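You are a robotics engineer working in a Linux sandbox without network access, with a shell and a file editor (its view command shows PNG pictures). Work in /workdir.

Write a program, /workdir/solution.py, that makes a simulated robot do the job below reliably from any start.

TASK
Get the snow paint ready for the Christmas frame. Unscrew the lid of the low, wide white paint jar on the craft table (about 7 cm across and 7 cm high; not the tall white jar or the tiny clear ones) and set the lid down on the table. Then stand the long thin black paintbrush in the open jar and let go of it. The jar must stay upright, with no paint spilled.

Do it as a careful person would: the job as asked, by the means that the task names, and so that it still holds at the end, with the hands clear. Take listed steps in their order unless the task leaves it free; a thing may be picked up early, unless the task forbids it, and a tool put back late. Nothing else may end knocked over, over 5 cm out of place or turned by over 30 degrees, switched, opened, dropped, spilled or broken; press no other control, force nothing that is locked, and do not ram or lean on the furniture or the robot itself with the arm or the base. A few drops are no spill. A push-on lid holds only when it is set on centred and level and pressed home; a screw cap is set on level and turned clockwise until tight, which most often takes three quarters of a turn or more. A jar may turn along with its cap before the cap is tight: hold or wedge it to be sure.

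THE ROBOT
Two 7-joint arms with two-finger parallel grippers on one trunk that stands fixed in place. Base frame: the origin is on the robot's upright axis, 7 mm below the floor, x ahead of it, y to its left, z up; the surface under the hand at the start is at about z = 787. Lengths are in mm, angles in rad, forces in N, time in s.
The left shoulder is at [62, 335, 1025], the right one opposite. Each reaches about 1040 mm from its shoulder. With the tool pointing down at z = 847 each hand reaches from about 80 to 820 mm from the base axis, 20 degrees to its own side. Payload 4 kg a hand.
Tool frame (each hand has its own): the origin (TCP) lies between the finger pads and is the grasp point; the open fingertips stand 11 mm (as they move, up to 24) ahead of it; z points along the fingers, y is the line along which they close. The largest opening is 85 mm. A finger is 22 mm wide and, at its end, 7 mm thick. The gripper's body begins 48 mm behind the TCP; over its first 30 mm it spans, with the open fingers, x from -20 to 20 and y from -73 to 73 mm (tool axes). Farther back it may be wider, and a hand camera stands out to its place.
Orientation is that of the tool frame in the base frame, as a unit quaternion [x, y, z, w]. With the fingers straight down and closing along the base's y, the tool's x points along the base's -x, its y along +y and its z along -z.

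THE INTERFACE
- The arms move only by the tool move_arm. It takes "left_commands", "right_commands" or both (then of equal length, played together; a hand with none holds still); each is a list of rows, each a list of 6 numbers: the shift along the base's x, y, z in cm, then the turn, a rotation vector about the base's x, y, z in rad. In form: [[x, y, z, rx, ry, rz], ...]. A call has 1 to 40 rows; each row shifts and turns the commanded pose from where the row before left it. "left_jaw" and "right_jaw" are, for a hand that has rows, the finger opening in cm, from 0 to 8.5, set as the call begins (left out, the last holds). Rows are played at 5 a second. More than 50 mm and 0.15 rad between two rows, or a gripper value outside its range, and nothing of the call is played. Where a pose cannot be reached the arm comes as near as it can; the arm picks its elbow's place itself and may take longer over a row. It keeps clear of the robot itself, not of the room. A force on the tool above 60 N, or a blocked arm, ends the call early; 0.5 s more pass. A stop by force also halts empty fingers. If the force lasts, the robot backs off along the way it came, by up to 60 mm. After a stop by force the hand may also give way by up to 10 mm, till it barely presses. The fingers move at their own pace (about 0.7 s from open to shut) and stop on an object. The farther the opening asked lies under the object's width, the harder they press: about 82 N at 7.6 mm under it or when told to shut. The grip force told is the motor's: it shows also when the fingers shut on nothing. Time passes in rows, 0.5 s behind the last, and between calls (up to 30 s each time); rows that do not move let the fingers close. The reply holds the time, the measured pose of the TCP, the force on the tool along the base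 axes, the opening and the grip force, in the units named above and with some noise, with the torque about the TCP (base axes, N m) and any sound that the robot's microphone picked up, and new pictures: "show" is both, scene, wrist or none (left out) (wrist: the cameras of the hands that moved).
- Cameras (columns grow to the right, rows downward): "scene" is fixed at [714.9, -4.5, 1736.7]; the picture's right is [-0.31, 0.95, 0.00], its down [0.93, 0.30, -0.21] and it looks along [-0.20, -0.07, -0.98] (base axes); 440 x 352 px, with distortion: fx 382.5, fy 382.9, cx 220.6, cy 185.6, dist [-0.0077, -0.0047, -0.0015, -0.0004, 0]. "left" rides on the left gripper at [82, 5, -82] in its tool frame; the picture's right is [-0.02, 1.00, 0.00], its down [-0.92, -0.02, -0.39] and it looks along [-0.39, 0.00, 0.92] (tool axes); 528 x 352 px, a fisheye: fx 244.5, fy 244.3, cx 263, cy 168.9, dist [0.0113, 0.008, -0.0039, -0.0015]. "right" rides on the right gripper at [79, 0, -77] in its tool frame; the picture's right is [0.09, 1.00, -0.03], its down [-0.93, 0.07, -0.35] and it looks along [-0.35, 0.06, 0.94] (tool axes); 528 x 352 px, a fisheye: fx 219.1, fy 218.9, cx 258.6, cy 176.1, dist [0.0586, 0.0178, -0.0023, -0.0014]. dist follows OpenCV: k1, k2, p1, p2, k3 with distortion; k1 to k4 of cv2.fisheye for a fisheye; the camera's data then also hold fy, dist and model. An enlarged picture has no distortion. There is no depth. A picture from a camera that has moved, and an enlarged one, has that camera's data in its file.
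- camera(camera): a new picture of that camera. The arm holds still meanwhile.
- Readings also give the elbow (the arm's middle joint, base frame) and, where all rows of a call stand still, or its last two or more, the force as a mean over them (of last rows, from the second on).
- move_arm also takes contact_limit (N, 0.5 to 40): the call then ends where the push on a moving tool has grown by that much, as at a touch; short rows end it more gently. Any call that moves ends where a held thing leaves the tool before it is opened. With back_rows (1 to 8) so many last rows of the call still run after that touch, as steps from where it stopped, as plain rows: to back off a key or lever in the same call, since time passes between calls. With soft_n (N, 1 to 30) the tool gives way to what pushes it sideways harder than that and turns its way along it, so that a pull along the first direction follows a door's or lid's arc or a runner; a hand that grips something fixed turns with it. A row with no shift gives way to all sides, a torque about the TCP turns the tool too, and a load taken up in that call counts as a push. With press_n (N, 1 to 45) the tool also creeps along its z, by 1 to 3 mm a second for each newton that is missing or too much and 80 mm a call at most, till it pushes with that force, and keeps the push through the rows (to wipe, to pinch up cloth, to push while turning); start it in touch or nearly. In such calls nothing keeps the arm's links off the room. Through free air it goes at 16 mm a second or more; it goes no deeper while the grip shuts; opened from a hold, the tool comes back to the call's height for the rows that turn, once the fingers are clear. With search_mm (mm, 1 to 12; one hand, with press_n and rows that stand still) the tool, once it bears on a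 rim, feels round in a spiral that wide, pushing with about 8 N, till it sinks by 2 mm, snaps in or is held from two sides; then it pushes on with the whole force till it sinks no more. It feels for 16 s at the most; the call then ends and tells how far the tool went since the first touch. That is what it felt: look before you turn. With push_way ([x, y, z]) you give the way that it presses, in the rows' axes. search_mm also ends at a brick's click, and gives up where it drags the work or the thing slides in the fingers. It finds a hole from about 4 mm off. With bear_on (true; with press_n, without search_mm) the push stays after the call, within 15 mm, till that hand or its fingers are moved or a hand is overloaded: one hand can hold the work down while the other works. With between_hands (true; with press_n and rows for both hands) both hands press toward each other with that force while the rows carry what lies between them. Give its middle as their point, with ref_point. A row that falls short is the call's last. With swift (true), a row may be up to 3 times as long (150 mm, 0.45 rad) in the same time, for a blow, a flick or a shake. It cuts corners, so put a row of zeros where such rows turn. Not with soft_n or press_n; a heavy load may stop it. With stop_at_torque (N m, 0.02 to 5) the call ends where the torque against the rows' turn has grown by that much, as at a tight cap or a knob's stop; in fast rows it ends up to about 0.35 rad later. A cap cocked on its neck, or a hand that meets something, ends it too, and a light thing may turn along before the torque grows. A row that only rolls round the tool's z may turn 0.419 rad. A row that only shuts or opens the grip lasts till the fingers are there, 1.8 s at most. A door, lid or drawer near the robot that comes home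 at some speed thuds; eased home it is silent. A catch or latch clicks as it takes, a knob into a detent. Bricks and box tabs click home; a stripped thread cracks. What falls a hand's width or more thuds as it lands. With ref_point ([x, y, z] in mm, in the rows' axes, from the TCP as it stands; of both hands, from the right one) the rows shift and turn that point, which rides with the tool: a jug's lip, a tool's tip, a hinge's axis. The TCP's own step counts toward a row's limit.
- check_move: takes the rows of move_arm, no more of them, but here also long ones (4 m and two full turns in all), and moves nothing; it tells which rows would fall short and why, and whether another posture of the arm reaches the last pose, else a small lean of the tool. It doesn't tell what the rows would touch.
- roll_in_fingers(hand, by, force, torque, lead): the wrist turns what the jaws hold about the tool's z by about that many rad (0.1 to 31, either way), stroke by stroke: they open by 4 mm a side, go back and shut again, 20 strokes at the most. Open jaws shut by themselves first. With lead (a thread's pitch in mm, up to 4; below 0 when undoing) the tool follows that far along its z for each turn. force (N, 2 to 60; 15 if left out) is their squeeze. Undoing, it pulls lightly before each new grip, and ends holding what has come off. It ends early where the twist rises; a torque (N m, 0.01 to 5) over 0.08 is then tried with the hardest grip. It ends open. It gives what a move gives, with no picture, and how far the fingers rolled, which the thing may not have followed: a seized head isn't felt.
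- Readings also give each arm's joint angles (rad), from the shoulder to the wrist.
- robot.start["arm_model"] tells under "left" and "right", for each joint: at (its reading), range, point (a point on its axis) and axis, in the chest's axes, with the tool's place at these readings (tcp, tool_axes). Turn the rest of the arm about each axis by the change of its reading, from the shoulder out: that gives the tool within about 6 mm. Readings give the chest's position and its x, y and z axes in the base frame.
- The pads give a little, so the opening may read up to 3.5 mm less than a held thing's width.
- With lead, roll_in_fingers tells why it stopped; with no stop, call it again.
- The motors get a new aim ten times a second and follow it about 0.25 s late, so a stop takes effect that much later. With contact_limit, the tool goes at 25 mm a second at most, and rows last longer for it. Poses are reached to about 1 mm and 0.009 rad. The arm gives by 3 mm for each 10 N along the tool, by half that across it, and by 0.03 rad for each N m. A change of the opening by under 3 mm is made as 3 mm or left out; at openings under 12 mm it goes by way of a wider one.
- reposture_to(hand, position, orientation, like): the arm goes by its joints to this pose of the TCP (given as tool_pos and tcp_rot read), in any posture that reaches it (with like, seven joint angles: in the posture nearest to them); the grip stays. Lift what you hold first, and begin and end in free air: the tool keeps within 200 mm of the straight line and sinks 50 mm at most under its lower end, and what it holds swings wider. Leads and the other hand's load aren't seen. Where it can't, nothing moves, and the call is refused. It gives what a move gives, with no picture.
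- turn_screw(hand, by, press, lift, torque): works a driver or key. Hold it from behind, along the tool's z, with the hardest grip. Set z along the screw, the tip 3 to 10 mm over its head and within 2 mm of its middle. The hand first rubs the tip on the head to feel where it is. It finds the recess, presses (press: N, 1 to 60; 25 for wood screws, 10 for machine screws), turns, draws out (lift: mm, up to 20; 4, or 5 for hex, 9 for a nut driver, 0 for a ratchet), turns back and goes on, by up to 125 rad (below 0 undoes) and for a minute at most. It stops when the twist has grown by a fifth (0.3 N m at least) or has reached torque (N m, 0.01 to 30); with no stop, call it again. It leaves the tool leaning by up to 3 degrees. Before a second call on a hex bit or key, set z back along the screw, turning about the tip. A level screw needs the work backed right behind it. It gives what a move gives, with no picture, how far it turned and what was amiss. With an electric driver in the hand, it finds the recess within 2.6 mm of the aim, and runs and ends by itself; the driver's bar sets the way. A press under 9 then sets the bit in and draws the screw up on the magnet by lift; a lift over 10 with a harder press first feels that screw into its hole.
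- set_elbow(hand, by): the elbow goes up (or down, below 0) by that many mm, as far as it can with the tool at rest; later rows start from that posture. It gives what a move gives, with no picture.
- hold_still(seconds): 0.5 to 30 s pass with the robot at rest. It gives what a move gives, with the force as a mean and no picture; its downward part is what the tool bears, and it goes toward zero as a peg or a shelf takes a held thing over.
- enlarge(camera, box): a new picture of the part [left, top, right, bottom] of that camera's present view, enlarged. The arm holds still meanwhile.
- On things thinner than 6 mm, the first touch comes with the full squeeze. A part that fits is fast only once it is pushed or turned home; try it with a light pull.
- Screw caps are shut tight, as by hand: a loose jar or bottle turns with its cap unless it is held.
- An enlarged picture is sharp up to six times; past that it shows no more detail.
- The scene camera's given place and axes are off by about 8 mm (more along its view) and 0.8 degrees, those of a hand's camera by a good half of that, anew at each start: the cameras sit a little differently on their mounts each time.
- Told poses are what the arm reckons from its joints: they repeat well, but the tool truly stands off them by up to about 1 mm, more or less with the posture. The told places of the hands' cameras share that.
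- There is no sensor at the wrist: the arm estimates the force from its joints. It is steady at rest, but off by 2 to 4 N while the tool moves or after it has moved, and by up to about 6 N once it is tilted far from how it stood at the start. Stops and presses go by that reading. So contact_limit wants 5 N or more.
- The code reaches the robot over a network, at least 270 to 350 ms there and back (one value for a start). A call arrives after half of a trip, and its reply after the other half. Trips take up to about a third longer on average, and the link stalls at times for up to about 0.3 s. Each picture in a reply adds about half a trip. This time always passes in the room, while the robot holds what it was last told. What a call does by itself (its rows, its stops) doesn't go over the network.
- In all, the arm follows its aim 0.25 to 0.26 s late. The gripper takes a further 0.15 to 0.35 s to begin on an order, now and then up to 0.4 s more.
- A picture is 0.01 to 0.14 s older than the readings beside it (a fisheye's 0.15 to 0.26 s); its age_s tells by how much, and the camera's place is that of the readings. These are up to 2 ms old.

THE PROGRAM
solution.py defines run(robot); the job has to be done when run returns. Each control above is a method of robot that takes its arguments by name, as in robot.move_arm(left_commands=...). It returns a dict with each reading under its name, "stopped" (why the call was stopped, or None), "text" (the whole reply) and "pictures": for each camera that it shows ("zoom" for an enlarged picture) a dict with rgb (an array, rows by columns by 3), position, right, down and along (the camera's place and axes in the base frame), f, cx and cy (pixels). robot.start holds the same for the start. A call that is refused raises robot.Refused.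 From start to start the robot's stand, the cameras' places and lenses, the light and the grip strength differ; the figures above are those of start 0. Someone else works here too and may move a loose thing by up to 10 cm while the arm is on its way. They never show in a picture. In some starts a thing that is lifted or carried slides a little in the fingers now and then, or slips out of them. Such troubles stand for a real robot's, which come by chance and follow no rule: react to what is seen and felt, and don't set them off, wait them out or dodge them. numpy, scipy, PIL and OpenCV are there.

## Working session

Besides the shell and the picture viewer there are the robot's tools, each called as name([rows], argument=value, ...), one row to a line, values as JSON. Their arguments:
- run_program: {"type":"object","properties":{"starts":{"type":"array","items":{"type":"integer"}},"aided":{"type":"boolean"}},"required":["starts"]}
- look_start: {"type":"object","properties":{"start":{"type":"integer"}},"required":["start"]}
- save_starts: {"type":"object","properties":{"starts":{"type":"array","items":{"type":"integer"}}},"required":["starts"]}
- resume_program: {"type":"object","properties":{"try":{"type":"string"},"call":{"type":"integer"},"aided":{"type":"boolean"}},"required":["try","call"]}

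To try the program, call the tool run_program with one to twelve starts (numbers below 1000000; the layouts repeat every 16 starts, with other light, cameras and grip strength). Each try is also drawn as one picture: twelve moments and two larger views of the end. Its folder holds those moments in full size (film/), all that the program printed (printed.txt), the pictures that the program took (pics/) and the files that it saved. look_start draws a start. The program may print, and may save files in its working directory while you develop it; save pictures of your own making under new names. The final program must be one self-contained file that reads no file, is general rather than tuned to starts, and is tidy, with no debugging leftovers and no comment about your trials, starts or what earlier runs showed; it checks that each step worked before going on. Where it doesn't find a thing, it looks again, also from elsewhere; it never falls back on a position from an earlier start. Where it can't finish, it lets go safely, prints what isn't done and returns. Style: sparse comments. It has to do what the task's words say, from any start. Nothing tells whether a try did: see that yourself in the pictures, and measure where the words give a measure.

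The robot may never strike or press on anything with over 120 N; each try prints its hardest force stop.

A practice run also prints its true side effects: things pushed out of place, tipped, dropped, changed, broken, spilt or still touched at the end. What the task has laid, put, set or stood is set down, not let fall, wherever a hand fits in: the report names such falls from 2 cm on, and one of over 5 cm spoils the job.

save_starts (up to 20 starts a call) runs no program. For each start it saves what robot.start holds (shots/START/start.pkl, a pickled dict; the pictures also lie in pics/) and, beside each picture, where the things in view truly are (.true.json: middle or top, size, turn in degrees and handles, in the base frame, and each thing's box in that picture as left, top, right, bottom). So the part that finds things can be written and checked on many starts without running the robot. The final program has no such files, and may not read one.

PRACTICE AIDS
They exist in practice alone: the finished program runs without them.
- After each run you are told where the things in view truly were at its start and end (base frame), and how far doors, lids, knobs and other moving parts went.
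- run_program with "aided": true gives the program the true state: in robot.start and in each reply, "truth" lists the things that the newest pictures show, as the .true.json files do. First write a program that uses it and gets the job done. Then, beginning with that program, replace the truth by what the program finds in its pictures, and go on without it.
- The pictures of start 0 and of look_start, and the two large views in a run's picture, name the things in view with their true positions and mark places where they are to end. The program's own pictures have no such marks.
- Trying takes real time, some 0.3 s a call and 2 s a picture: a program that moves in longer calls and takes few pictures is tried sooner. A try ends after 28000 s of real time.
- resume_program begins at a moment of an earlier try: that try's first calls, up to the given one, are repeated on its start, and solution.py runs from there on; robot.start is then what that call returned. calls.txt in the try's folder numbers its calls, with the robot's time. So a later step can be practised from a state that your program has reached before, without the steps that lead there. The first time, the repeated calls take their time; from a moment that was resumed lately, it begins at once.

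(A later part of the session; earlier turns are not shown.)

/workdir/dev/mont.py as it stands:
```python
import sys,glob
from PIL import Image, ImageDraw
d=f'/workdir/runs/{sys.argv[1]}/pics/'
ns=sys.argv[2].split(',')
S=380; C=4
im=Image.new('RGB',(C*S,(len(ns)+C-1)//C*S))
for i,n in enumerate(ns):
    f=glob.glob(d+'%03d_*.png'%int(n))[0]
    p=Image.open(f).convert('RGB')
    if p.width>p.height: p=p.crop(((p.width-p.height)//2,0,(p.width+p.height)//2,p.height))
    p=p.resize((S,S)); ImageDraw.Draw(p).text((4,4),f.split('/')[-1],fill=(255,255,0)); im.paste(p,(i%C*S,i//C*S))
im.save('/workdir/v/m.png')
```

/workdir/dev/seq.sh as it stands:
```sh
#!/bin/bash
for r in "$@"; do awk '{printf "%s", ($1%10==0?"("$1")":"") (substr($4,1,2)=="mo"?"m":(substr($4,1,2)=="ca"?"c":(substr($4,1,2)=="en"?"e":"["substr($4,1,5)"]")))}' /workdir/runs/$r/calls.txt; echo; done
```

run_program(starts=[686324,697333,708342,719351,730360,741369,752378,763387,774396,785405,796414,807423])

```text
start 686324: the program ran to its end; ended at 190 s after 100 calls; force stops 0; side effects: none; picture: runs/058_start686324/film.png
truly, at the start (base frame, mm): snow paint jar middle [613.0, -130.0, 817.0], turned -94.0 degrees; fine paintbrush middle [803.0, 41.0, 792.0], turned 22.0 degrees; snow paint jar lid middle [613.0, -130.0, 847.0], turned -94.0 degrees; clear wrapper middle [740.0, 63.0, 794.0], its own corners [[706.0, 68.0, 789.0], [713.0, 43.0, 789.0], [773.0, 66.0, 789.0], [769.0, 80.0, 789.0]], 72% lying open; soft dusting brush middle [622.0, -334.0, 794.0], turned -51.0 degrees; flat paintbrush middle [667.0, -277.0, 793.0], turned -54.0 degrees; paste spatula middle [828.0, -16.0, 796.0], turned -147.0 degrees
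truly, at the end (base frame, mm): snow paint jar middle [609.0, -131.0, 817.0], turned -94.0 degrees; fine paintbrush middle [578.0, -120.0, 860.0], turned -23.0 degrees; fox card middle [718.0, 353.0, 789.0], turned -100.0 degrees; clear wrapper middle [740.0, 63.0, 794.0], its own corners [[706.0, 68.0, 789.0], [713.0, 43.0, 789.0], [773.0, 66.0, 789.0], [769.0, 80.0, 789.0]], 72% lying open; frosted paper sprig middle [761.0, 392.0, 789.0], turned 45.0 degrees; paper deer cutout middle [784.0, 373.0, 790.0], turned 23.0 degrees; snow paint jar lid middle [502.0, -173.0, 797.0], turned -55.0 degrees; Christmas frame middle [862.0, 212.0, 803.0], turned -87.0 degrees; paper hat cutout middle [734.0, 470.0, 790.0], turned 101.0 degrees; paper leaf middle [815.0, 391.0, 789.0], turned -130.0 degrees; paper leaf middle [811.0, 418.0, 789.0], turned -36.0 degrees; paper baubles cutout middle [785.0, 448.0, 790.0], turned -131.0 degrees; soft dusting brush middle [622.0, -334.0, 794.0], turned -51.0 degrees; paper leaf sprig middle [845.0, 383.0, 789.0], turned -69.0 degrees; plywood sledge shape middle [769.0, 484.0, 791.0], turned 69.0 degrees; paper poinsettia middle [773.0, 486.0, 789.0], turned 62.0 degrees
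Done: the lid lies on the table and the brush stands in the jar.

start 697333: the program ran to its end; ended at 207 s after 104 calls; force stops 0; side effects: none; picture: runs/058_start697333/film.png
truly, at the start (base frame, mm): snow paint jar middle [577.0, -66.0, 806.0], turned -89.0 degrees; fine paintbrush middle [774.0, 149.0, 781.0], turned 24.0 degrees; snow paint jar lid middle [577.0, -66.0, 836.0], turned -89.0 degrees; soft dusting brush middle [616.0, -233.0, 783.0], turned -75.0 degrees; flat paintbrush middle [683.0, -212.0, 782.0], turned -88.0 degrees; sponge middle [784.0, -331.0, 794.0]; small sorting dish middle [781.0, -125.0, 790.0], turned -47.0 degrees
truly, at the end (base frame, mm): snow paint jar middle [578.0, -67.0, 806.0], turned -87.0 degrees; fine paintbrush middle [546.0, -61.0, 849.0], turned -15.0 degrees; clear wrapper middle [710.0, 169.0, 783.0], its own corners [[676.0, 172.0, 778.0], [684.0, 148.0, 778.0], [742.0, 172.0, 778.0], [738.0, 187.0, 778.0]], 72% lying open; fox card middle [680.0, 496.0, 778.0], turned 172.0 degrees; frosted paper sprig middle [721.0, 498.0, 778.0], turned 46.0 degrees; paper deer cutout middle [745.0, 480.0, 779.0], turned 24.0 degrees; Christmas frame middle [828.0, 321.0, 792.0], turned -85.0 degrees; snow paint jar lid middle [476.0, -126.0, 786.0], turned -47.0 degrees; soft dusting brush middle [616.0, -233.0, 783.0], turned -75.0 degrees; paper hat cutout middle [692.0, 575.0, 779.0], turned 102.0 degrees; paste spatula middle [800.0, 92.0, 785.0], turned -146.0 degrees; paper baubles cutout middle [743.0, 555.0, 779.0], turned -130.0 degrees; paper leaf sprig middle [805.0, 492.0, 778.0], turned -67.0 degrees; plywood sledge shape middle [727.0, 590.0, 780.0], turned 71.0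 degrees; snow flake jar lid middle [824.0, 505.0, 784.0], turned -147.0 degrees; flat paintbrush middle [683.0, -212.0, 782.0], turned -88.0 degrees
Done: the lid lies on the table and the brush stands in the jar.

start 708342: the program ran to its end; ended at 188 s after 100 calls; force stops 0; side effects: none; picture: runs/058_start708342/film.png
truly, at the start (base frame, mm): snow paint jar middle [582.0, -87.0, 808.0], turned -102.0 degrees; fine paintbrush middle [750.0, 157.0, 783.0], turned 29.0 degrees; clear wrapper middle [685.0, 172.0, 785.0], its own corners [[651.0, 172.0, 780.0], [661.0, 149.0, 780.0], [717.0, 178.0, 780.0], [711.0, 192.0, 780.0]], 72% lying open; snow paint jar lid middle [582.0, -87.0, 838.0], turned -102.0 degrees; paste spatula middle [781.0, 104.0, 787.0], turned -141.0 degrees; Christmas frame middle [789.0, 334.0, 794.0], turned -80.0 degrees; small sorting dish middle [778.0, -42.0, 793.0], turned -131.0 degrees; paper deer cutout middle [692.0, 485.0, 781.0], turned 29.0 degrees; soft dusting brush middle [678.0, -261.0, 785.0], turned -71.0 degrees; frosted paper sprig middle [667.0, 501.0, 780.0], turned 51.0 degrees; fox card middle [612.0, 528.0, 780.0], turned -79.0 degrees
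truly, at the end (base frame, mm): snow paint jar middle [584.0, -88.0, 808.0], turned -103.0 degrees; fine paintbrush middle [553.0, -79.0, 851.0], turned -18.0 degrees; clear wrapper middle [685.0, 172.0, 785.0], its own corners [[651.0, 172.0, 780.0], [661.0, 149.0, 780.0], [717.0, 178.0, 780.0], [711.0, 192.0, 780.0]], 72% lying open; Christmas frame middle [789.0, 334.0, 794.0], turned -80.0 degrees; paper deer cutout middle [692.0, 485.0, 781.0], turned 29.0 degrees; frosted paper sprig middle [667.0, 501.0, 780.0], turned 51.0 degrees; fox card middle [612.0, 528.0, 780.0], turned -79.0 degrees; snow paint jar lid middle [475.0, -139.0, 788.0], turned -62.0 degrees; paste spatula middle [781.0, 104.0, 787.0], turned -141.0 degrees; paper leaf middle [714.0, 532.0, 780.0], turned -29.0 degrees; paper leaf sprig middle [752.0, 502.0, 780.0], turned -62.0 degrees; paper hat cutout middle [631.0, 575.0, 781.0], turned 107.0 degrees; paper baubles cutout middle [684.0, 560.0, 781.0], turned -125.0 degrees; snow flake jar lid middle [769.0, 516.0, 786.0], turned -142.0 degrees; soft dusting brush middle [678.0, -261.0, 785.0], turned -71.0 degrees; fox card middle [793.0, 524.0, 781.0], turned 76.0 degrees
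Done: the lid lies on the table and the brush stands in the jar.

start 719351: the program ran to its end; ended at 195 s after 100 calls; force stops 0; side effects: none; picture: runs/058_start719351/film.png
truly, at the start (base frame, mm): snow paint jar middle [574.0, -53.0, 815.0], turned -81.0 degrees; fine paintbrush middle [762.0, 177.0, 790.0], turned 25.0 degrees; snow paint jar lid middle [574.0, -53.0, 845.0], turned -81.0 degrees; clear wrapper middle [698.0, 196.0, 792.0], its own corners [[664.0, 199.0, 787.0], [672.0, 175.0, 787.0], [730.0, 200.0, 787.0], [726.0, 215.0, 788.0]], 72% lying open; soft dusting brush middle [644.0, -252.0, 792.0], turned -89.0 degrees; paste spatula middle [790.0, 122.0, 794.0], turned -144.0 degrees; flat paintbrush middle [675.0, -146.0, 792.0], turned -74.0 degrees
truly, at the end (base frame, mm): snow paint jar middle [571.0, -52.0, 815.0], turned -82.0 degrees; fine paintbrush middle [539.0, -45.0, 859.0], turned -15.0 degrees; clear wrapper middle [698.0, 196.0, 792.0], its own corners [[664.0, 199.0, 787.0], [672.0, 175.0, 787.0], [730.0, 200.0, 787.0], [726.0, 215.0, 788.0]], 72% lying open; Christmas frame middle [812.0, 351.0, 801.0], turned -84.0 degrees; snow paint jar lid middle [473.0, -113.0, 795.0], turned -40.0 degrees; paste spatula middle [790.0, 122.0, 794.0], turned -144.0 degrees; soft dusting brush middle [644.0, -252.0, 792.0], turned -89.0 degrees; flat paintbrush middle [675.0, -146.0, 792.0], turned -74.0 degrees; sponge middle [785.0, -273.0, 803.0]; small sorting dish middle [762.0, -24.0, 800.0], turned -129.0 degrees; holly leaf middle [934.0, 168.0, 789.0], turned -88.0 degrees; snow flake jar middle [975.0, 313.0, 807.0], turned -88.0 degrees
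Done: the lid lies on the table and the brush stands in the jar.

start 730360: the program ran to its end; ended at 186 s after 100 calls; force stops 0; side effects: none; picture: runs/058_start730360/film.png
truly, at the start (base frame, mm): snow paint jar middle [640.0, -113.0, 814.0], turned -80.0 degrees; fine paintbrush middle [824.0, 65.0, 788.0], turned 22.0 degrees; snow paint jar lid middle [640.0, -113.0, 843.0], turned -80.0 degrees; soft dusting brush middle [650.0, -295.0, 791.0], turned -101.0 degrees; flat paintbrush middle [742.0, -248.0, 790.0], turned -75.0 degrees; clear wrapper middle [761.0, 87.0, 790.0], its own corners [[727.0, 92.0, 785.0], [734.0, 67.0, 785.0], [794.0, 90.0, 785.0], [790.0, 104.0, 786.0]], 72% lying open; small sorting dish middle [803.0, -110.0, 798.0], turned -134.0 degrees
truly, at the end (base frame, mm): snow paint jar middle [639.0, -113.0, 814.0], turned -80.0 degrees; fine paintbrush middle [608.0, -99.0, 857.0], turned -26.0 degrees; fox card middle [728.0, 418.0, 786.0], turned -56.0 degrees; clear wrapper middle [761.0, 87.0, 790.0], its own corners [[727.0, 92.0, 785.0], [734.0, 67.0, 785.0], [794.0, 90.0, 785.0], [790.0, 104.0, 786.0]], 72% lying open; frosted paper sprig middle [783.0, 416.0, 785.0], turned 45.0 degrees; paper deer cutout middle [805.0, 397.0, 786.0], turned 23.0 degrees; Christmas frame middle [884.0, 236.0, 800.0], turned -87.0 degrees; snow paint jar lid middle [532.0, -158.0, 793.0], turned -39.0 degrees; paper leaf middle [836.0, 415.0, 786.0], turned -130.0 degrees; paper hat cutout middle [756.0, 493.0, 786.0], turned 101.0 degrees; paper leaf middle [832.0, 441.0, 786.0], turned -36.0 degrees; paper baubles cutout middle [806.0, 472.0, 787.0], turned -131.0 degrees; paper leaf sprig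 middle [867.0, 407.0, 786.0], turned -69.0 degrees; soft dusting brush middle [650.0, -295.0, 791.0], turned -101.0 degrees; plywood sledge shape middle [791.0, 507.0, 788.0], turned 69.0 degrees; paper snowball cutout middle [825.0, 484.0, 786.0], turned 11.0 degrees
Done: the lid lies on the table and the brush stands in the jar.

start 741369: the program ran to its end; ended at 198 s after 106 calls; force stops 0; side effects: none; picture: runs/058_start741369/film.png
truly, at the start (base frame, mm): snow paint jar middle [640.0, -107.0, 800.0], turned -77.0 degrees; fine paintbrush middle [793.0, 138.0, 775.0], turned 29.0 degrees; snow paint jar lid middle [640.0, -107.0, 830.0], turned -77.0 degrees; soft dusting brush middle [715.0, -279.0, 777.0], turned -77.0 degrees; flat paintbrush middle [752.0, -227.0, 776.0], turned -75.0 degrees; clear wrapper middle [727.0, 153.0, 777.0], its own corners [[693.0, 153.0, 772.0], [703.0, 130.0, 772.0], [759.0, 159.0, 772.0], [754.0, 173.0, 772.0]], 72% lying open
truly, at the end (base frame, mm): snow paint jar middle [641.0, -108.0, 800.0], turned -78.0 degrees; fine paintbrush middle [610.0, -98.0, 843.0], turned -22.0 degrees; clear wrapper middle [727.0, 153.0, 777.0], its own corners [[693.0, 153.0, 772.0], [703.0, 130.0, 772.0], [759.0, 159.0, 772.0], [754.0, 173.0, 772.0]], 72% lying open; fox card middle [643.0, 421.0, 772.0], turned -78.0 degrees; Christmas frame middle [832.0, 315.0, 786.0], turned -80.0 degrees; paper deer cutout middle [735.0, 466.0, 772.0], turned 29.0 degrees; frosted paper sprig middle [711.0, 482.0, 772.0], turned 51.0 degrees; paste spatula middle [823.0, 84.0, 779.0], turned -141.0 degrees; paper leaf middle [764.0, 487.0, 772.0], turned -123.0 degrees; snow paint jar lid middle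 [532.0, -152.0, 779.0], turned -36.0 degrees; paper leaf sprig middle [795.0, 483.0, 772.0], turned -63.0 degrees; paper leaf middle [757.0, 513.0, 772.0], turned -30.0 degrees; paper hat cutout middle [675.0, 556.0, 772.0], turned 107.0 degrees; paper baubles cutout middle [727.0, 541.0, 773.0], turned -125.0 degrees; snow flake jar lid middle [812.0, 497.0, 778.0], turned -142.0 degrees; word tag middle [865.0, 464.0, 772.0], turned -173.0 degrees
Done: the lid lies on the table and the brush stands in the jar.

start 752378: the program ran to its end; ended at 192 s after 100 calls; force stops 0; side effects: none; picture: runs/058_start752378/film.png
truly, at the start (base frame, mm): snow paint jar middle [660.0, -124.0, 799.0], turned -94.0 degrees; fine paintbrush middle [852.0, 82.0, 773.0], turned 18.0 degrees; snow paint jar lid middle [660.0, -124.0, 829.0], turned -94.0 degrees; soft dusting brush middle [676.0, -314.0, 776.0], turned -71.0 degrees; clear wrapper middle [790.0, 108.0, 776.0], its own corners [[756.0, 115.0, 770.0], [762.0, 90.0, 770.0], [823.0, 108.0, 770.0], [820.0, 123.0, 771.0]], 72% lying open
truly, at the end (base frame, mm): snow paint jar middle [659.0, -125.0, 799.0], turned -95.0 degrees; fine paintbrush middle [628.0, -114.0, 842.0], turned -23.0 degrees; clear wrapper middle [790.0, 108.0, 776.0], its own corners [[756.0, 115.0, 770.0], [762.0, 90.0, 770.0], [823.0, 108.0, 770.0], [820.0, 123.0, 771.0]], 72% lying open; snow paint jar lid middle [551.0, -168.0, 778.0], turned -53.0 degrees; paper deer cutout middle [855.0, 414.0, 771.0], turned 19.0 degrees; frosted paper sprig middle [834.0, 434.0, 770.0], turned 41.0 degrees; Christmas frame middle [922.0, 248.0, 785.0], turned -91.0 degrees; fox card middle [802.0, 475.0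, 771.0], turned -24.0 degrees; paste spatula middle [872.0, 23.0, 777.0], turned -151.0 degrees; paper hat cutout middle [812.0, 514.0, 771.0], turned 97.0 degrees; soft dusting brush middle [676.0, -314.0, 776.0], turned -71.0 degrees; paper leaf sprig middle [917.0, 420.0, 771.0], turned -73.0 degrees; paper baubles cutout middle [861.0, 489.0, 772.0], turned -135.0 degrees; plywood sledge shape middle [848.0, 525.0, 773.0], turned 65.0 degrees; snow flake jar lid middle [937.0, 431.0, 777.0], turned -153.0 degrees; paper snowball cutout middle [881.0, 500.0, 771.0], turned 7.0 degrees
Done: the lid lies on the table and the brush stands in the jar.

start 763387: the program ran to its end; ended at 253 s after 137 calls; force stops 0; side effects: none; picture: runs/058_start763387/film.png
truly, at the start (base frame, mm): snow paint jar middle [585.0, -64.0, 809.0], turned -90.0 degrees; fine paintbrush middle [752.0, 160.0, 784.0], turned 26.0 degrees; snow paint jar lid middle [585.0, -64.0, 839.0], turned -90.0 degrees; soft dusting brush middle [611.0, -225.0, 786.0], turned -55.0 degrees; flat paintbrush middle [665.0, -216.0, 785.0], turned -58.0 degrees; clear wrapper middle [688.0, 178.0, 786.0], its own corners [[654.0, 181.0, 781.0], [662.0, 157.0, 781.0], [720.0, 183.0, 781.0], [715.0, 197.0, 781.0]], 72% lying open; small sorting dish middle [750.0, -98.0, 794.0], turned -125.0 degrees
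truly, at the end (base frame, mm): snow paint jar middle [585.0, -65.0, 809.0], turned -90.0 degrees; fine paintbrush middle [553.0, -57.0, 852.0], turned -16.0 degrees; clear wrapper middle [688.0, 178.0, 786.0], its own corners [[654.0, 181.0, 781.0], [662.0, 157.0, 781.0], [720.0, 183.0, 781.0], [715.0, 197.0, 781.0]], 72% lying open; fox card middle [633.0, 476.0, 782.0], turned -69.0 degrees; Christmas frame middle [800.0, 335.0, 795.0], turned -83.0 degrees; paper deer cutout middle [712.0, 491.0, 782.0], turned 26.0 degrees; frosted paper sprig middle [688.0, 508.0, 781.0], turned 48.0 degrees; paper leaf middle [741.0, 510.0, 782.0], turned -126.0 degrees; paste spatula middle [780.0, 105.0, 788.0], turned -144.0 degrees; snow paint jar lid middle [481.0, -119.0, 789.0], turned -46.0 degrees; soft dusting brush middle [611.0, -225.0, 786.0], turned -55.0 degrees; paper leaf middle [736.0, 536.0, 782.0], turned -32.0 degrees; paper leaf sprig middle [772.0, 504.0, 781.0], turned -65.0 degrees; paper hat cutout middle [656.0, 583.0, 782.0], turned 104.0 degrees; paper baubles cutout middle [708.0, 565.0, 782.0], turned -128.0 degrees; paper leaf middle [737.0, 551.0, 782.0], turned -80.0 degrees
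Done: the lid lies on the table and the brush stands in the jar.

start 774396: the program ran to its end; ended at 193 s after 100 calls; force stops 0; side effects: none; picture: runs/058_start774396/film.png
truly, at the start (base frame, mm): snow paint jar middle [613.0, -146.0, 800.0], turned -111.0 degrees; fine paintbrush middle [803.0, 17.0, 775.0], turned 18.0 degrees; snow paint jar lid middle [613.0, -146.0, 830.0], turned -111.0 degrees; clear wrapper middle [741.0, 43.0, 777.0], its own corners [[707.0, 50.0, 772.0], [713.0, 25.0, 772.0], [774.0, 43.0, 772.0], [771.0, 58.0, 772.0]], 72% lying open
truly, at the end (base frame, mm): snow paint jar middle [612.0, -147.0, 800.0], turned -111.0 degrees; fine paintbrush middle [582.0, -135.0, 844.0], turned -24.0 degrees; clear wrapper middle [741.0, 43.0, 777.0], its own corners [[707.0, 50.0, 772.0], [713.0, 25.0, 772.0], [774.0, 43.0, 772.0], [771.0, 58.0, 772.0]], 72% lying open; snow paint jar lid middle [503.0, -187.0, 780.0], turned -67.0 degrees; paper deer cutout middle [807.0, 349.0, 773.0], turned 19.0 degrees; Christmas frame middle [873.0, 183.0, 786.0], turned -91.0 degrees; soft dusting brush middle [665.0, -386.0, 777.0], turned -89.0 degrees; paste spatula middle [823.0, -42.0, 779.0], turned -151.0 degrees; flat paintbrush middle [716.0, -286.0, 776.0], turned -55.0 degrees; small sorting dish middle [722.0, -167.0, 784.0], turned -67.0 degrees; sponge middle [782.0, -479.0, 788.0]
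Done: the lid lies on the table and the brush stands in the jar.

start 785405: the program ran to its end; ended at 191 s after 100 calls; force stops 0; side effects: none; picture: runs/058_start785405/film.png
truly, at the start (base frame, mm): snow paint jar middle [562.0, -90.0, 814.0], turned -87.0 degrees; fine paintbrush middle [764.0, 95.0, 789.0], turned 21.0 degrees; snow paint jar lid middle [562.0, -90.0, 844.0], turned -87.0 degrees; soft dusting brush middle [605.0, -251.0, 791.0], turned -104.0 degrees; clear wrapper middle [701.0, 118.0, 791.0], its own corners [[667.0, 123.0, 786.0], [674.0, 99.0, 786.0], [734.0, 120.0, 786.0], [730.0, 135.0, 787.0]], 72% lying open; flat paintbrush middle [686.0, -209.0, 791.0], turned -81.0 degrees; paste spatula middle [787.0, 37.0, 793.0], turned -148.0 degrees; fox card middle [673.0, 379.0, 787.0], turned -90.0 degrees
truly, at the end (base frame, mm): snow paint jar middle [562.0, -90.0, 814.0], turned -88.0 degrees; fine paintbrush middle [530.0, -83.0, 858.0], turned -18.0 degrees; fox card middle [673.0, 379.0, 787.0], turned -90.0 degrees; clear wrapper middle [701.0, 118.0, 791.0], its own corners [[667.0, 123.0, 786.0], [674.0, 99.0, 786.0], [734.0, 120.0, 786.0], [730.0, 135.0, 787.0]], 72% lying open; frosted paper sprig middle [728.0, 447.0, 786.0], turned 44.0 degrees; paper deer cutout middle [751.0, 427.0, 787.0], turned 22.0 degrees; snow paint jar lid middle [458.0, -147.0, 794.0], turned -46.0 degrees; soft dusting brush middle [605.0, -251.0, 791.0], turned -104.0 degrees; Christmas frame middle [826.0, 265.0, 800.0], turned -88.0 degrees; paper hat cutout middle [703.0, 525.0, 787.0], turned 100.0 degrees; paper leaf middle [778.0, 471.0, 787.0], turned -37.0 degrees; paper baubles cutout middle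 [753.0, 502.0, 788.0], turned -132.0 degrees; paper leaf sprig middle [812.0, 436.0, 786.0], turned -70.0 degrees; plywood sledge shape middle [738.0, 538.0, 789.0], turned 68.0 degrees; paste spatula middle [787.0, 37.0, 793.0], turned -148.0 degrees; paper poinsettia middle [741.0, 541.0, 786.0], turned 61.0 degrees
Done: the lid lies on the table and the brush stands in the jar.

start 796414: the program ran to its end; ended at 187 s after 100 calls; force stops 0; side effects: none; picture: runs/058_start796414/film.png
truly, at the start (base frame, mm): snow paint jar middle [621.0, -170.0, 804.0], turned -88.0 degrees; fine paintbrush middle [803.0, 22.0, 779.0], turned 19.0 degrees; snow paint jar lid middle [621.0, -170.0, 834.0], turned -88.0 degrees; soft dusting brush middle [624.0, -372.0, 781.0], turned -88.0 degrees; flat paintbrush middle [714.0, -349.0, 780.0], turned -97.0 degrees; clear wrapper middle [741.0, 47.0, 781.0], its own corners [[707.0, 53.0, 776.0], [713.0, 29.0, 776.0], [774.0, 48.0, 776.0], [770.0, 63.0, 776.0]], 72% lying open
truly, at the end (base frame, mm): snow paint jar middle [621.0, -171.0, 804.0], turned -87.0 degrees; fine paintbrush middle [592.0, -156.0, 848.0], turned -26.0 degrees; clear wrapper middle [741.0, 47.0, 781.0], its own corners [[707.0, 53.0, 776.0], [713.0, 29.0, 776.0], [774.0, 48.0, 776.0], [770.0, 63.0, 776.0]], 72% lying open; snow paint jar lid middle [509.0, -204.0, 784.0], turned -46.0 degrees; fox card middle [736.0, 403.0, 776.0], turned 102.0 degrees; frosted paper sprig middle [779.0, 374.0, 776.0], turned 42.0 degrees; paper deer cutout middle [801.0, 354.0, 777.0], turned 20.0 degrees; Christmas frame middle [871.0, 189.0, 790.0], turned -90.0 degrees; paper leaf middle [833.0, 371.0, 776.0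], turned -133.0 degrees; soft dusting brush middle [624.0, -372.0, 781.0], turned -88.0 degrees; paper hat cutout middle [756.0, 453.0, 777.0], turned 98.0 degrees; paper leaf middle [830.0, 397.0, 777.0], turned -39.0 degrees; paper baubles cutout middle [805.0, 429.0, 777.0], turned -134.0 degrees; paste spatula middle [824.0, -36.0, 783.0], turned -150.0 degrees; paper leaf sprig middle [862.0, 361.0, 776.0], turned -72.0 degrees; plywood sledge shape middle [792.0, 465.0, 778.0], turned 66.0 degrees
Done: the lid lies on the table and the brush stands in the jar.

start 807423: the program ran to its end; ended at 188 s after 100 calls; force stops 0; side effects: none; picture: runs/058_start807423/film.png
truly, at the start (base frame, mm): snow paint jar middle [598.0, -105.0, 814.0], turned -111.0 degrees; fine paintbrush middle [778.0, 113.0, 789.0], turned 21.0 degrees; snow paint jar lid middle [598.0, -105.0, 844.0], turned -111.0 degrees; soft dusting brush middle [589.0, -228.0, 791.0], turned -127.0 degrees
truly, at the end (base frame, mm): snow paint jar middle [596.0, -107.0, 814.0], turned -111.0 degrees; fine paintbrush middle [564.0, -97.0, 858.0], turned -20.0 degrees; clear wrapper middle [716.0, 136.0, 791.0], its own corners [[682.0, 142.0, 786.0], [688.0, 117.0, 786.0], [748.0, 138.0, 786.0], [745.0, 153.0, 786.0]], 72% lying open; Christmas frame middle [841.0, 283.0, 800.0], turned -88.0 degrees; snow paint jar lid middle [494.0, -157.0, 793.0], turned -70.0 degrees; paper deer cutout middle [766.0, 446.0, 786.0], turned 21.0 degrees; frosted paper sprig middle [743.0, 465.0, 786.0], turned 44.0 degrees; soft dusting brush middle [589.0, -228.0, 791.0], turned -127.0 degrees; fox card middle [729.0, 485.0, 786.0], turned 127.0 degrees; paste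 spatula middle [802.0, 56.0, 793.0], turned -149.0 degrees; paper hat cutout middle [718.0, 543.0, 786.0], turned 100.0 degrees; paper leaf sprig middle [827.0, 454.0, 786.0], turned -70.0 degrees; paper baubles cutout middle [768.0, 521.0, 787.0], turned -132.0 degrees; flat paintbrush middle [676.0, -234.0, 790.0], turned -84.0 degrees; snow flake jar lid middle [846.0, 466.0, 792.0], turned -150.0 degrees; plywood sledge shape middle [753.0, 556.0, 788.0], turned 68.0 degrees
Done: the lid lies on the table and the brush stands in the jar.
```

```bash
cd /workdir && dev/seq.sh 058_start686324 058_start697333 058_start741369 058_start763387; ls runs/058_start763387/pics | grep png | tr '\n' ' '; echo; ls runs/058_start741369/pics | grep png | tr '\n' ' '
```

```text
ccc[repos]m[repos]mcc(10)cecemmmcec(20)emccemmmmm(30)mmmmmmmmmm(40)mmmmmmmmmc(50)cmmmmmmmmc(60)ccce[check]mcemc(70)mmmmcmmmce(80)cecemmcece(90)mmmcececec(100)m
ccc[repos]m[repos]mcc(10)cecemmmcec(20)emccemmmmm(30)mmmmmmmmmm(40)mmmmmmmmmm(50)mmmccmmmmm(60)mmmcccce[check]m(70)cemcmmmmcm(80)mmcececemm(90)cecemmmcec(100)ececm
ccccecece(10)[repos]m[repos]mcccece(20)mmmcecemcc(30)emmmmmmmmm(40)mmmmmmmmmm(50)mmmmmccmmm(60)mmmmmcccce(70)[check]mcemcmmmm(80)cmmmcecece(90)mmcecemmmc(100)ecececm
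ccccecece(10)[repos]m[repos]mcccece(20)mmmcecemcc(30)emmmmmmmmm(40)mmmmmmmmmm(50)mmmmmccmmm(60)mmmmmcccce(70)[check]mcemcmmmm(80)cmmmmcecec(90)ecemcccce[check](100)[repos]mmcemcmmm(110)mcmmmcecec(120)emmcecemmm(130)cecececm
000_left.png 000_right.png 000_scene.png 001_scene.png 002_left.png 003_right.png 004_scene.png 005_zoom.png 006_left.png 007_zoom.png 008_right.png 009_zoom.png 016_left.png 017_right.png 018_left.png 019_zoom.png 021_right.png 022_zoom.png 027_left.png 028_zoom.png 029_right.png 030_zoom.png 033_left.png 034_right.png 035_zoom.png 069_left.png 070_right.png 081_scene.png 082_left.png 083_right.png 084_scene.png 085_zoom.png 088_right.png 089_zoom.png 092_right.png 098_right.png 104_left.png 105_zoom.png 106_right.png 107_zoom.png 108_left.png 109_zoom.png 110_right.png 111_zoom.png 114_scene.png 115_left.png 116_right.png 117_scene.png 118_zoom.png 124_right.png 125_zoom.png 127_right.png 133_right.png 137_left.png 138_zoom.png 139_right.png 140_zoom.png 141_left.png 142_zoom.png 146_left.png 147_zoom.png 148_right.png 149_zoom.png 153_left.png 154_zoom.png 155_right.png 156_zoom.png 158_left.png 159_zoom.png 160_right.png 
000_left.png 000_right.png 000_scene.png 001_scene.png 002_left.png 003_right.png 004_scene.png 005_zoom.png 006_left.png 007_zoom.png 008_right.png 009_zoom.png 016_left.png 017_right.png 018_left.png 019_zoom.png 020_right.png 022_zoom.png 026_left.png 028_zoom.png 029_right.png 030_zoom.png 033_left.png 034_right.png 035_zoom.png 069_left.png 070_right.png 081_scene.png 082_left.png 083_right.png 084_scene.png 085_zoom.png 088_right.png 089_zoom.png 091_right.png 097_right.png 102_left.png 103_zoom.png 104_right.png 105_zoom.png 106_left.png 107_zoom.png 111_left.png 112_zoom.png 113_right.png 114_zoom.png 119_left.png 120_zoom.png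 121_right.png 122_zoom.png 123_left.png 124_zoom.png 125_right.png 
```

View /workdir/runs/058_start763387/film.png

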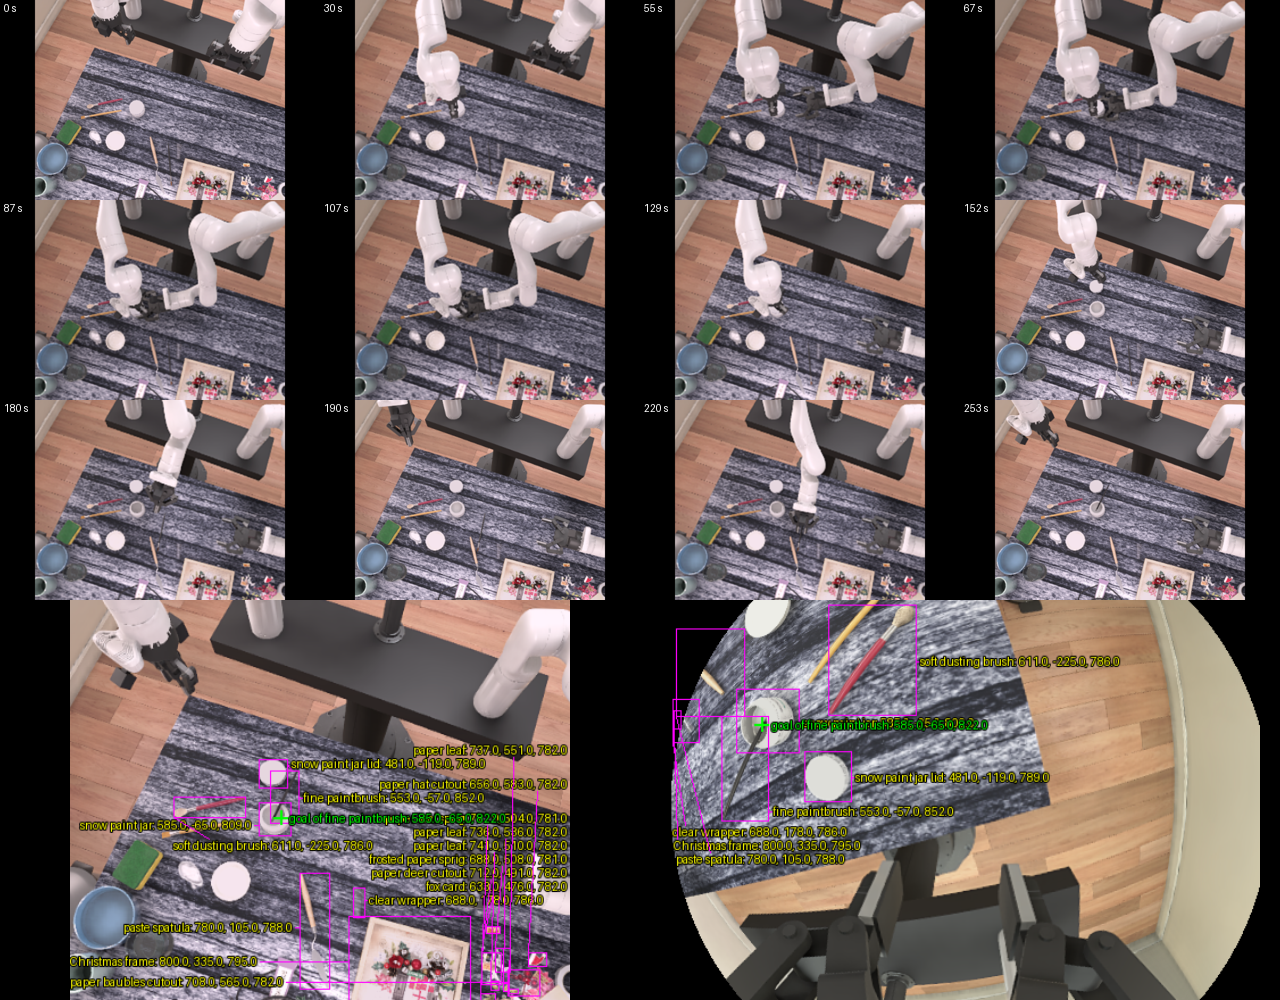

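```bash
cd /workdir && python3 dev/mont.py 058_start763387 98,106,118,125,133,142,159,160; sed -n 80,88p runs/058_start763387/calls.txt | tr '\n' ';'; cat runs/058_start763387/printed.txt; cmp solution.py /tmp/final_v55.py && echo unchanged
```

```text
80 169.8 s camera;81 172.7 s move_arm;82 174.7 s move_arm;83 177.2 s move_arm;84 179.5 s move_arm;85 179.9 s camera;86 180.4 s enlarge;87 181.0 s camera;88 181.6 s enlarge;Done: the lid lies on the table and the brush stands in the jar.
unchanged
```

View /workdir/v/m.png

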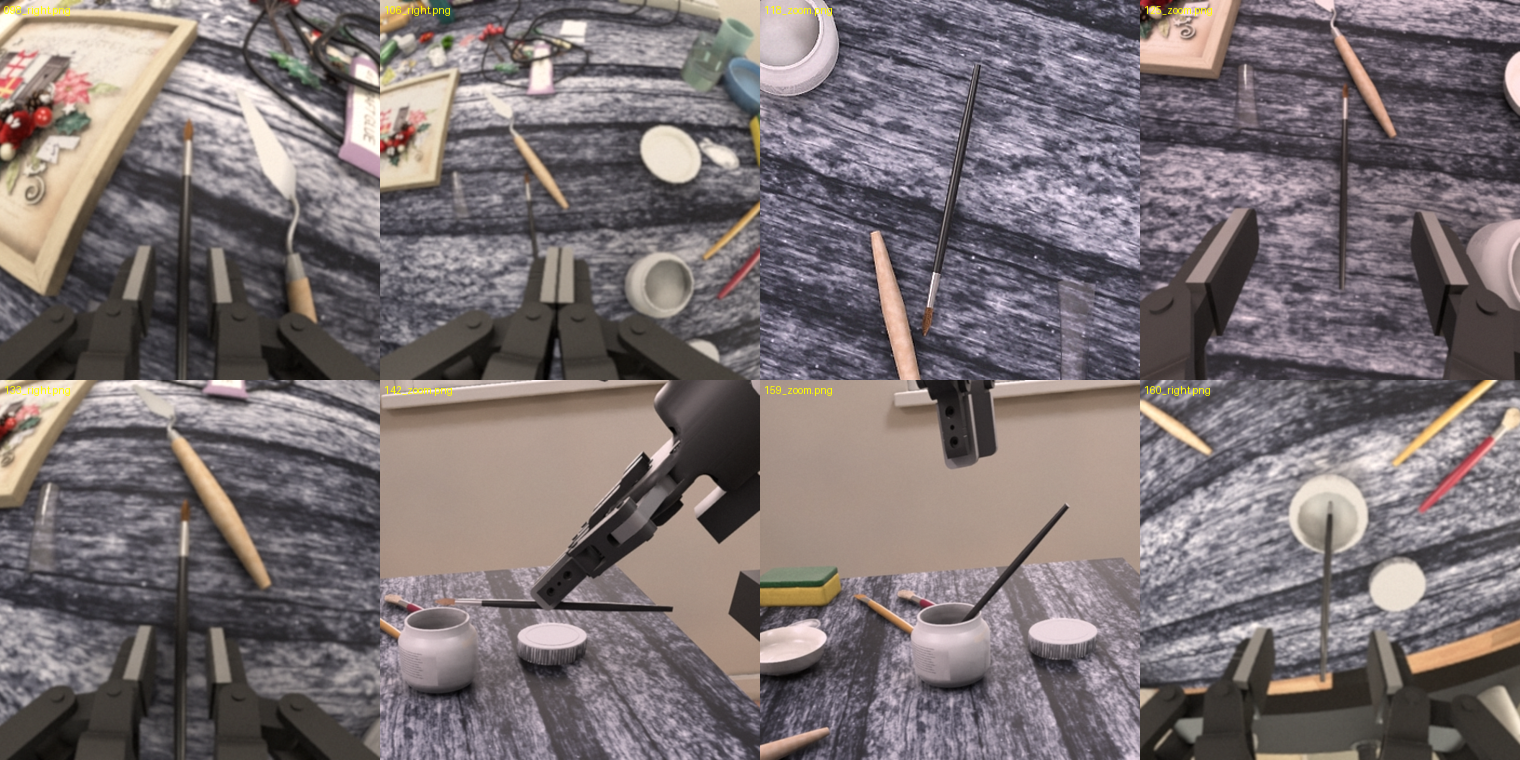

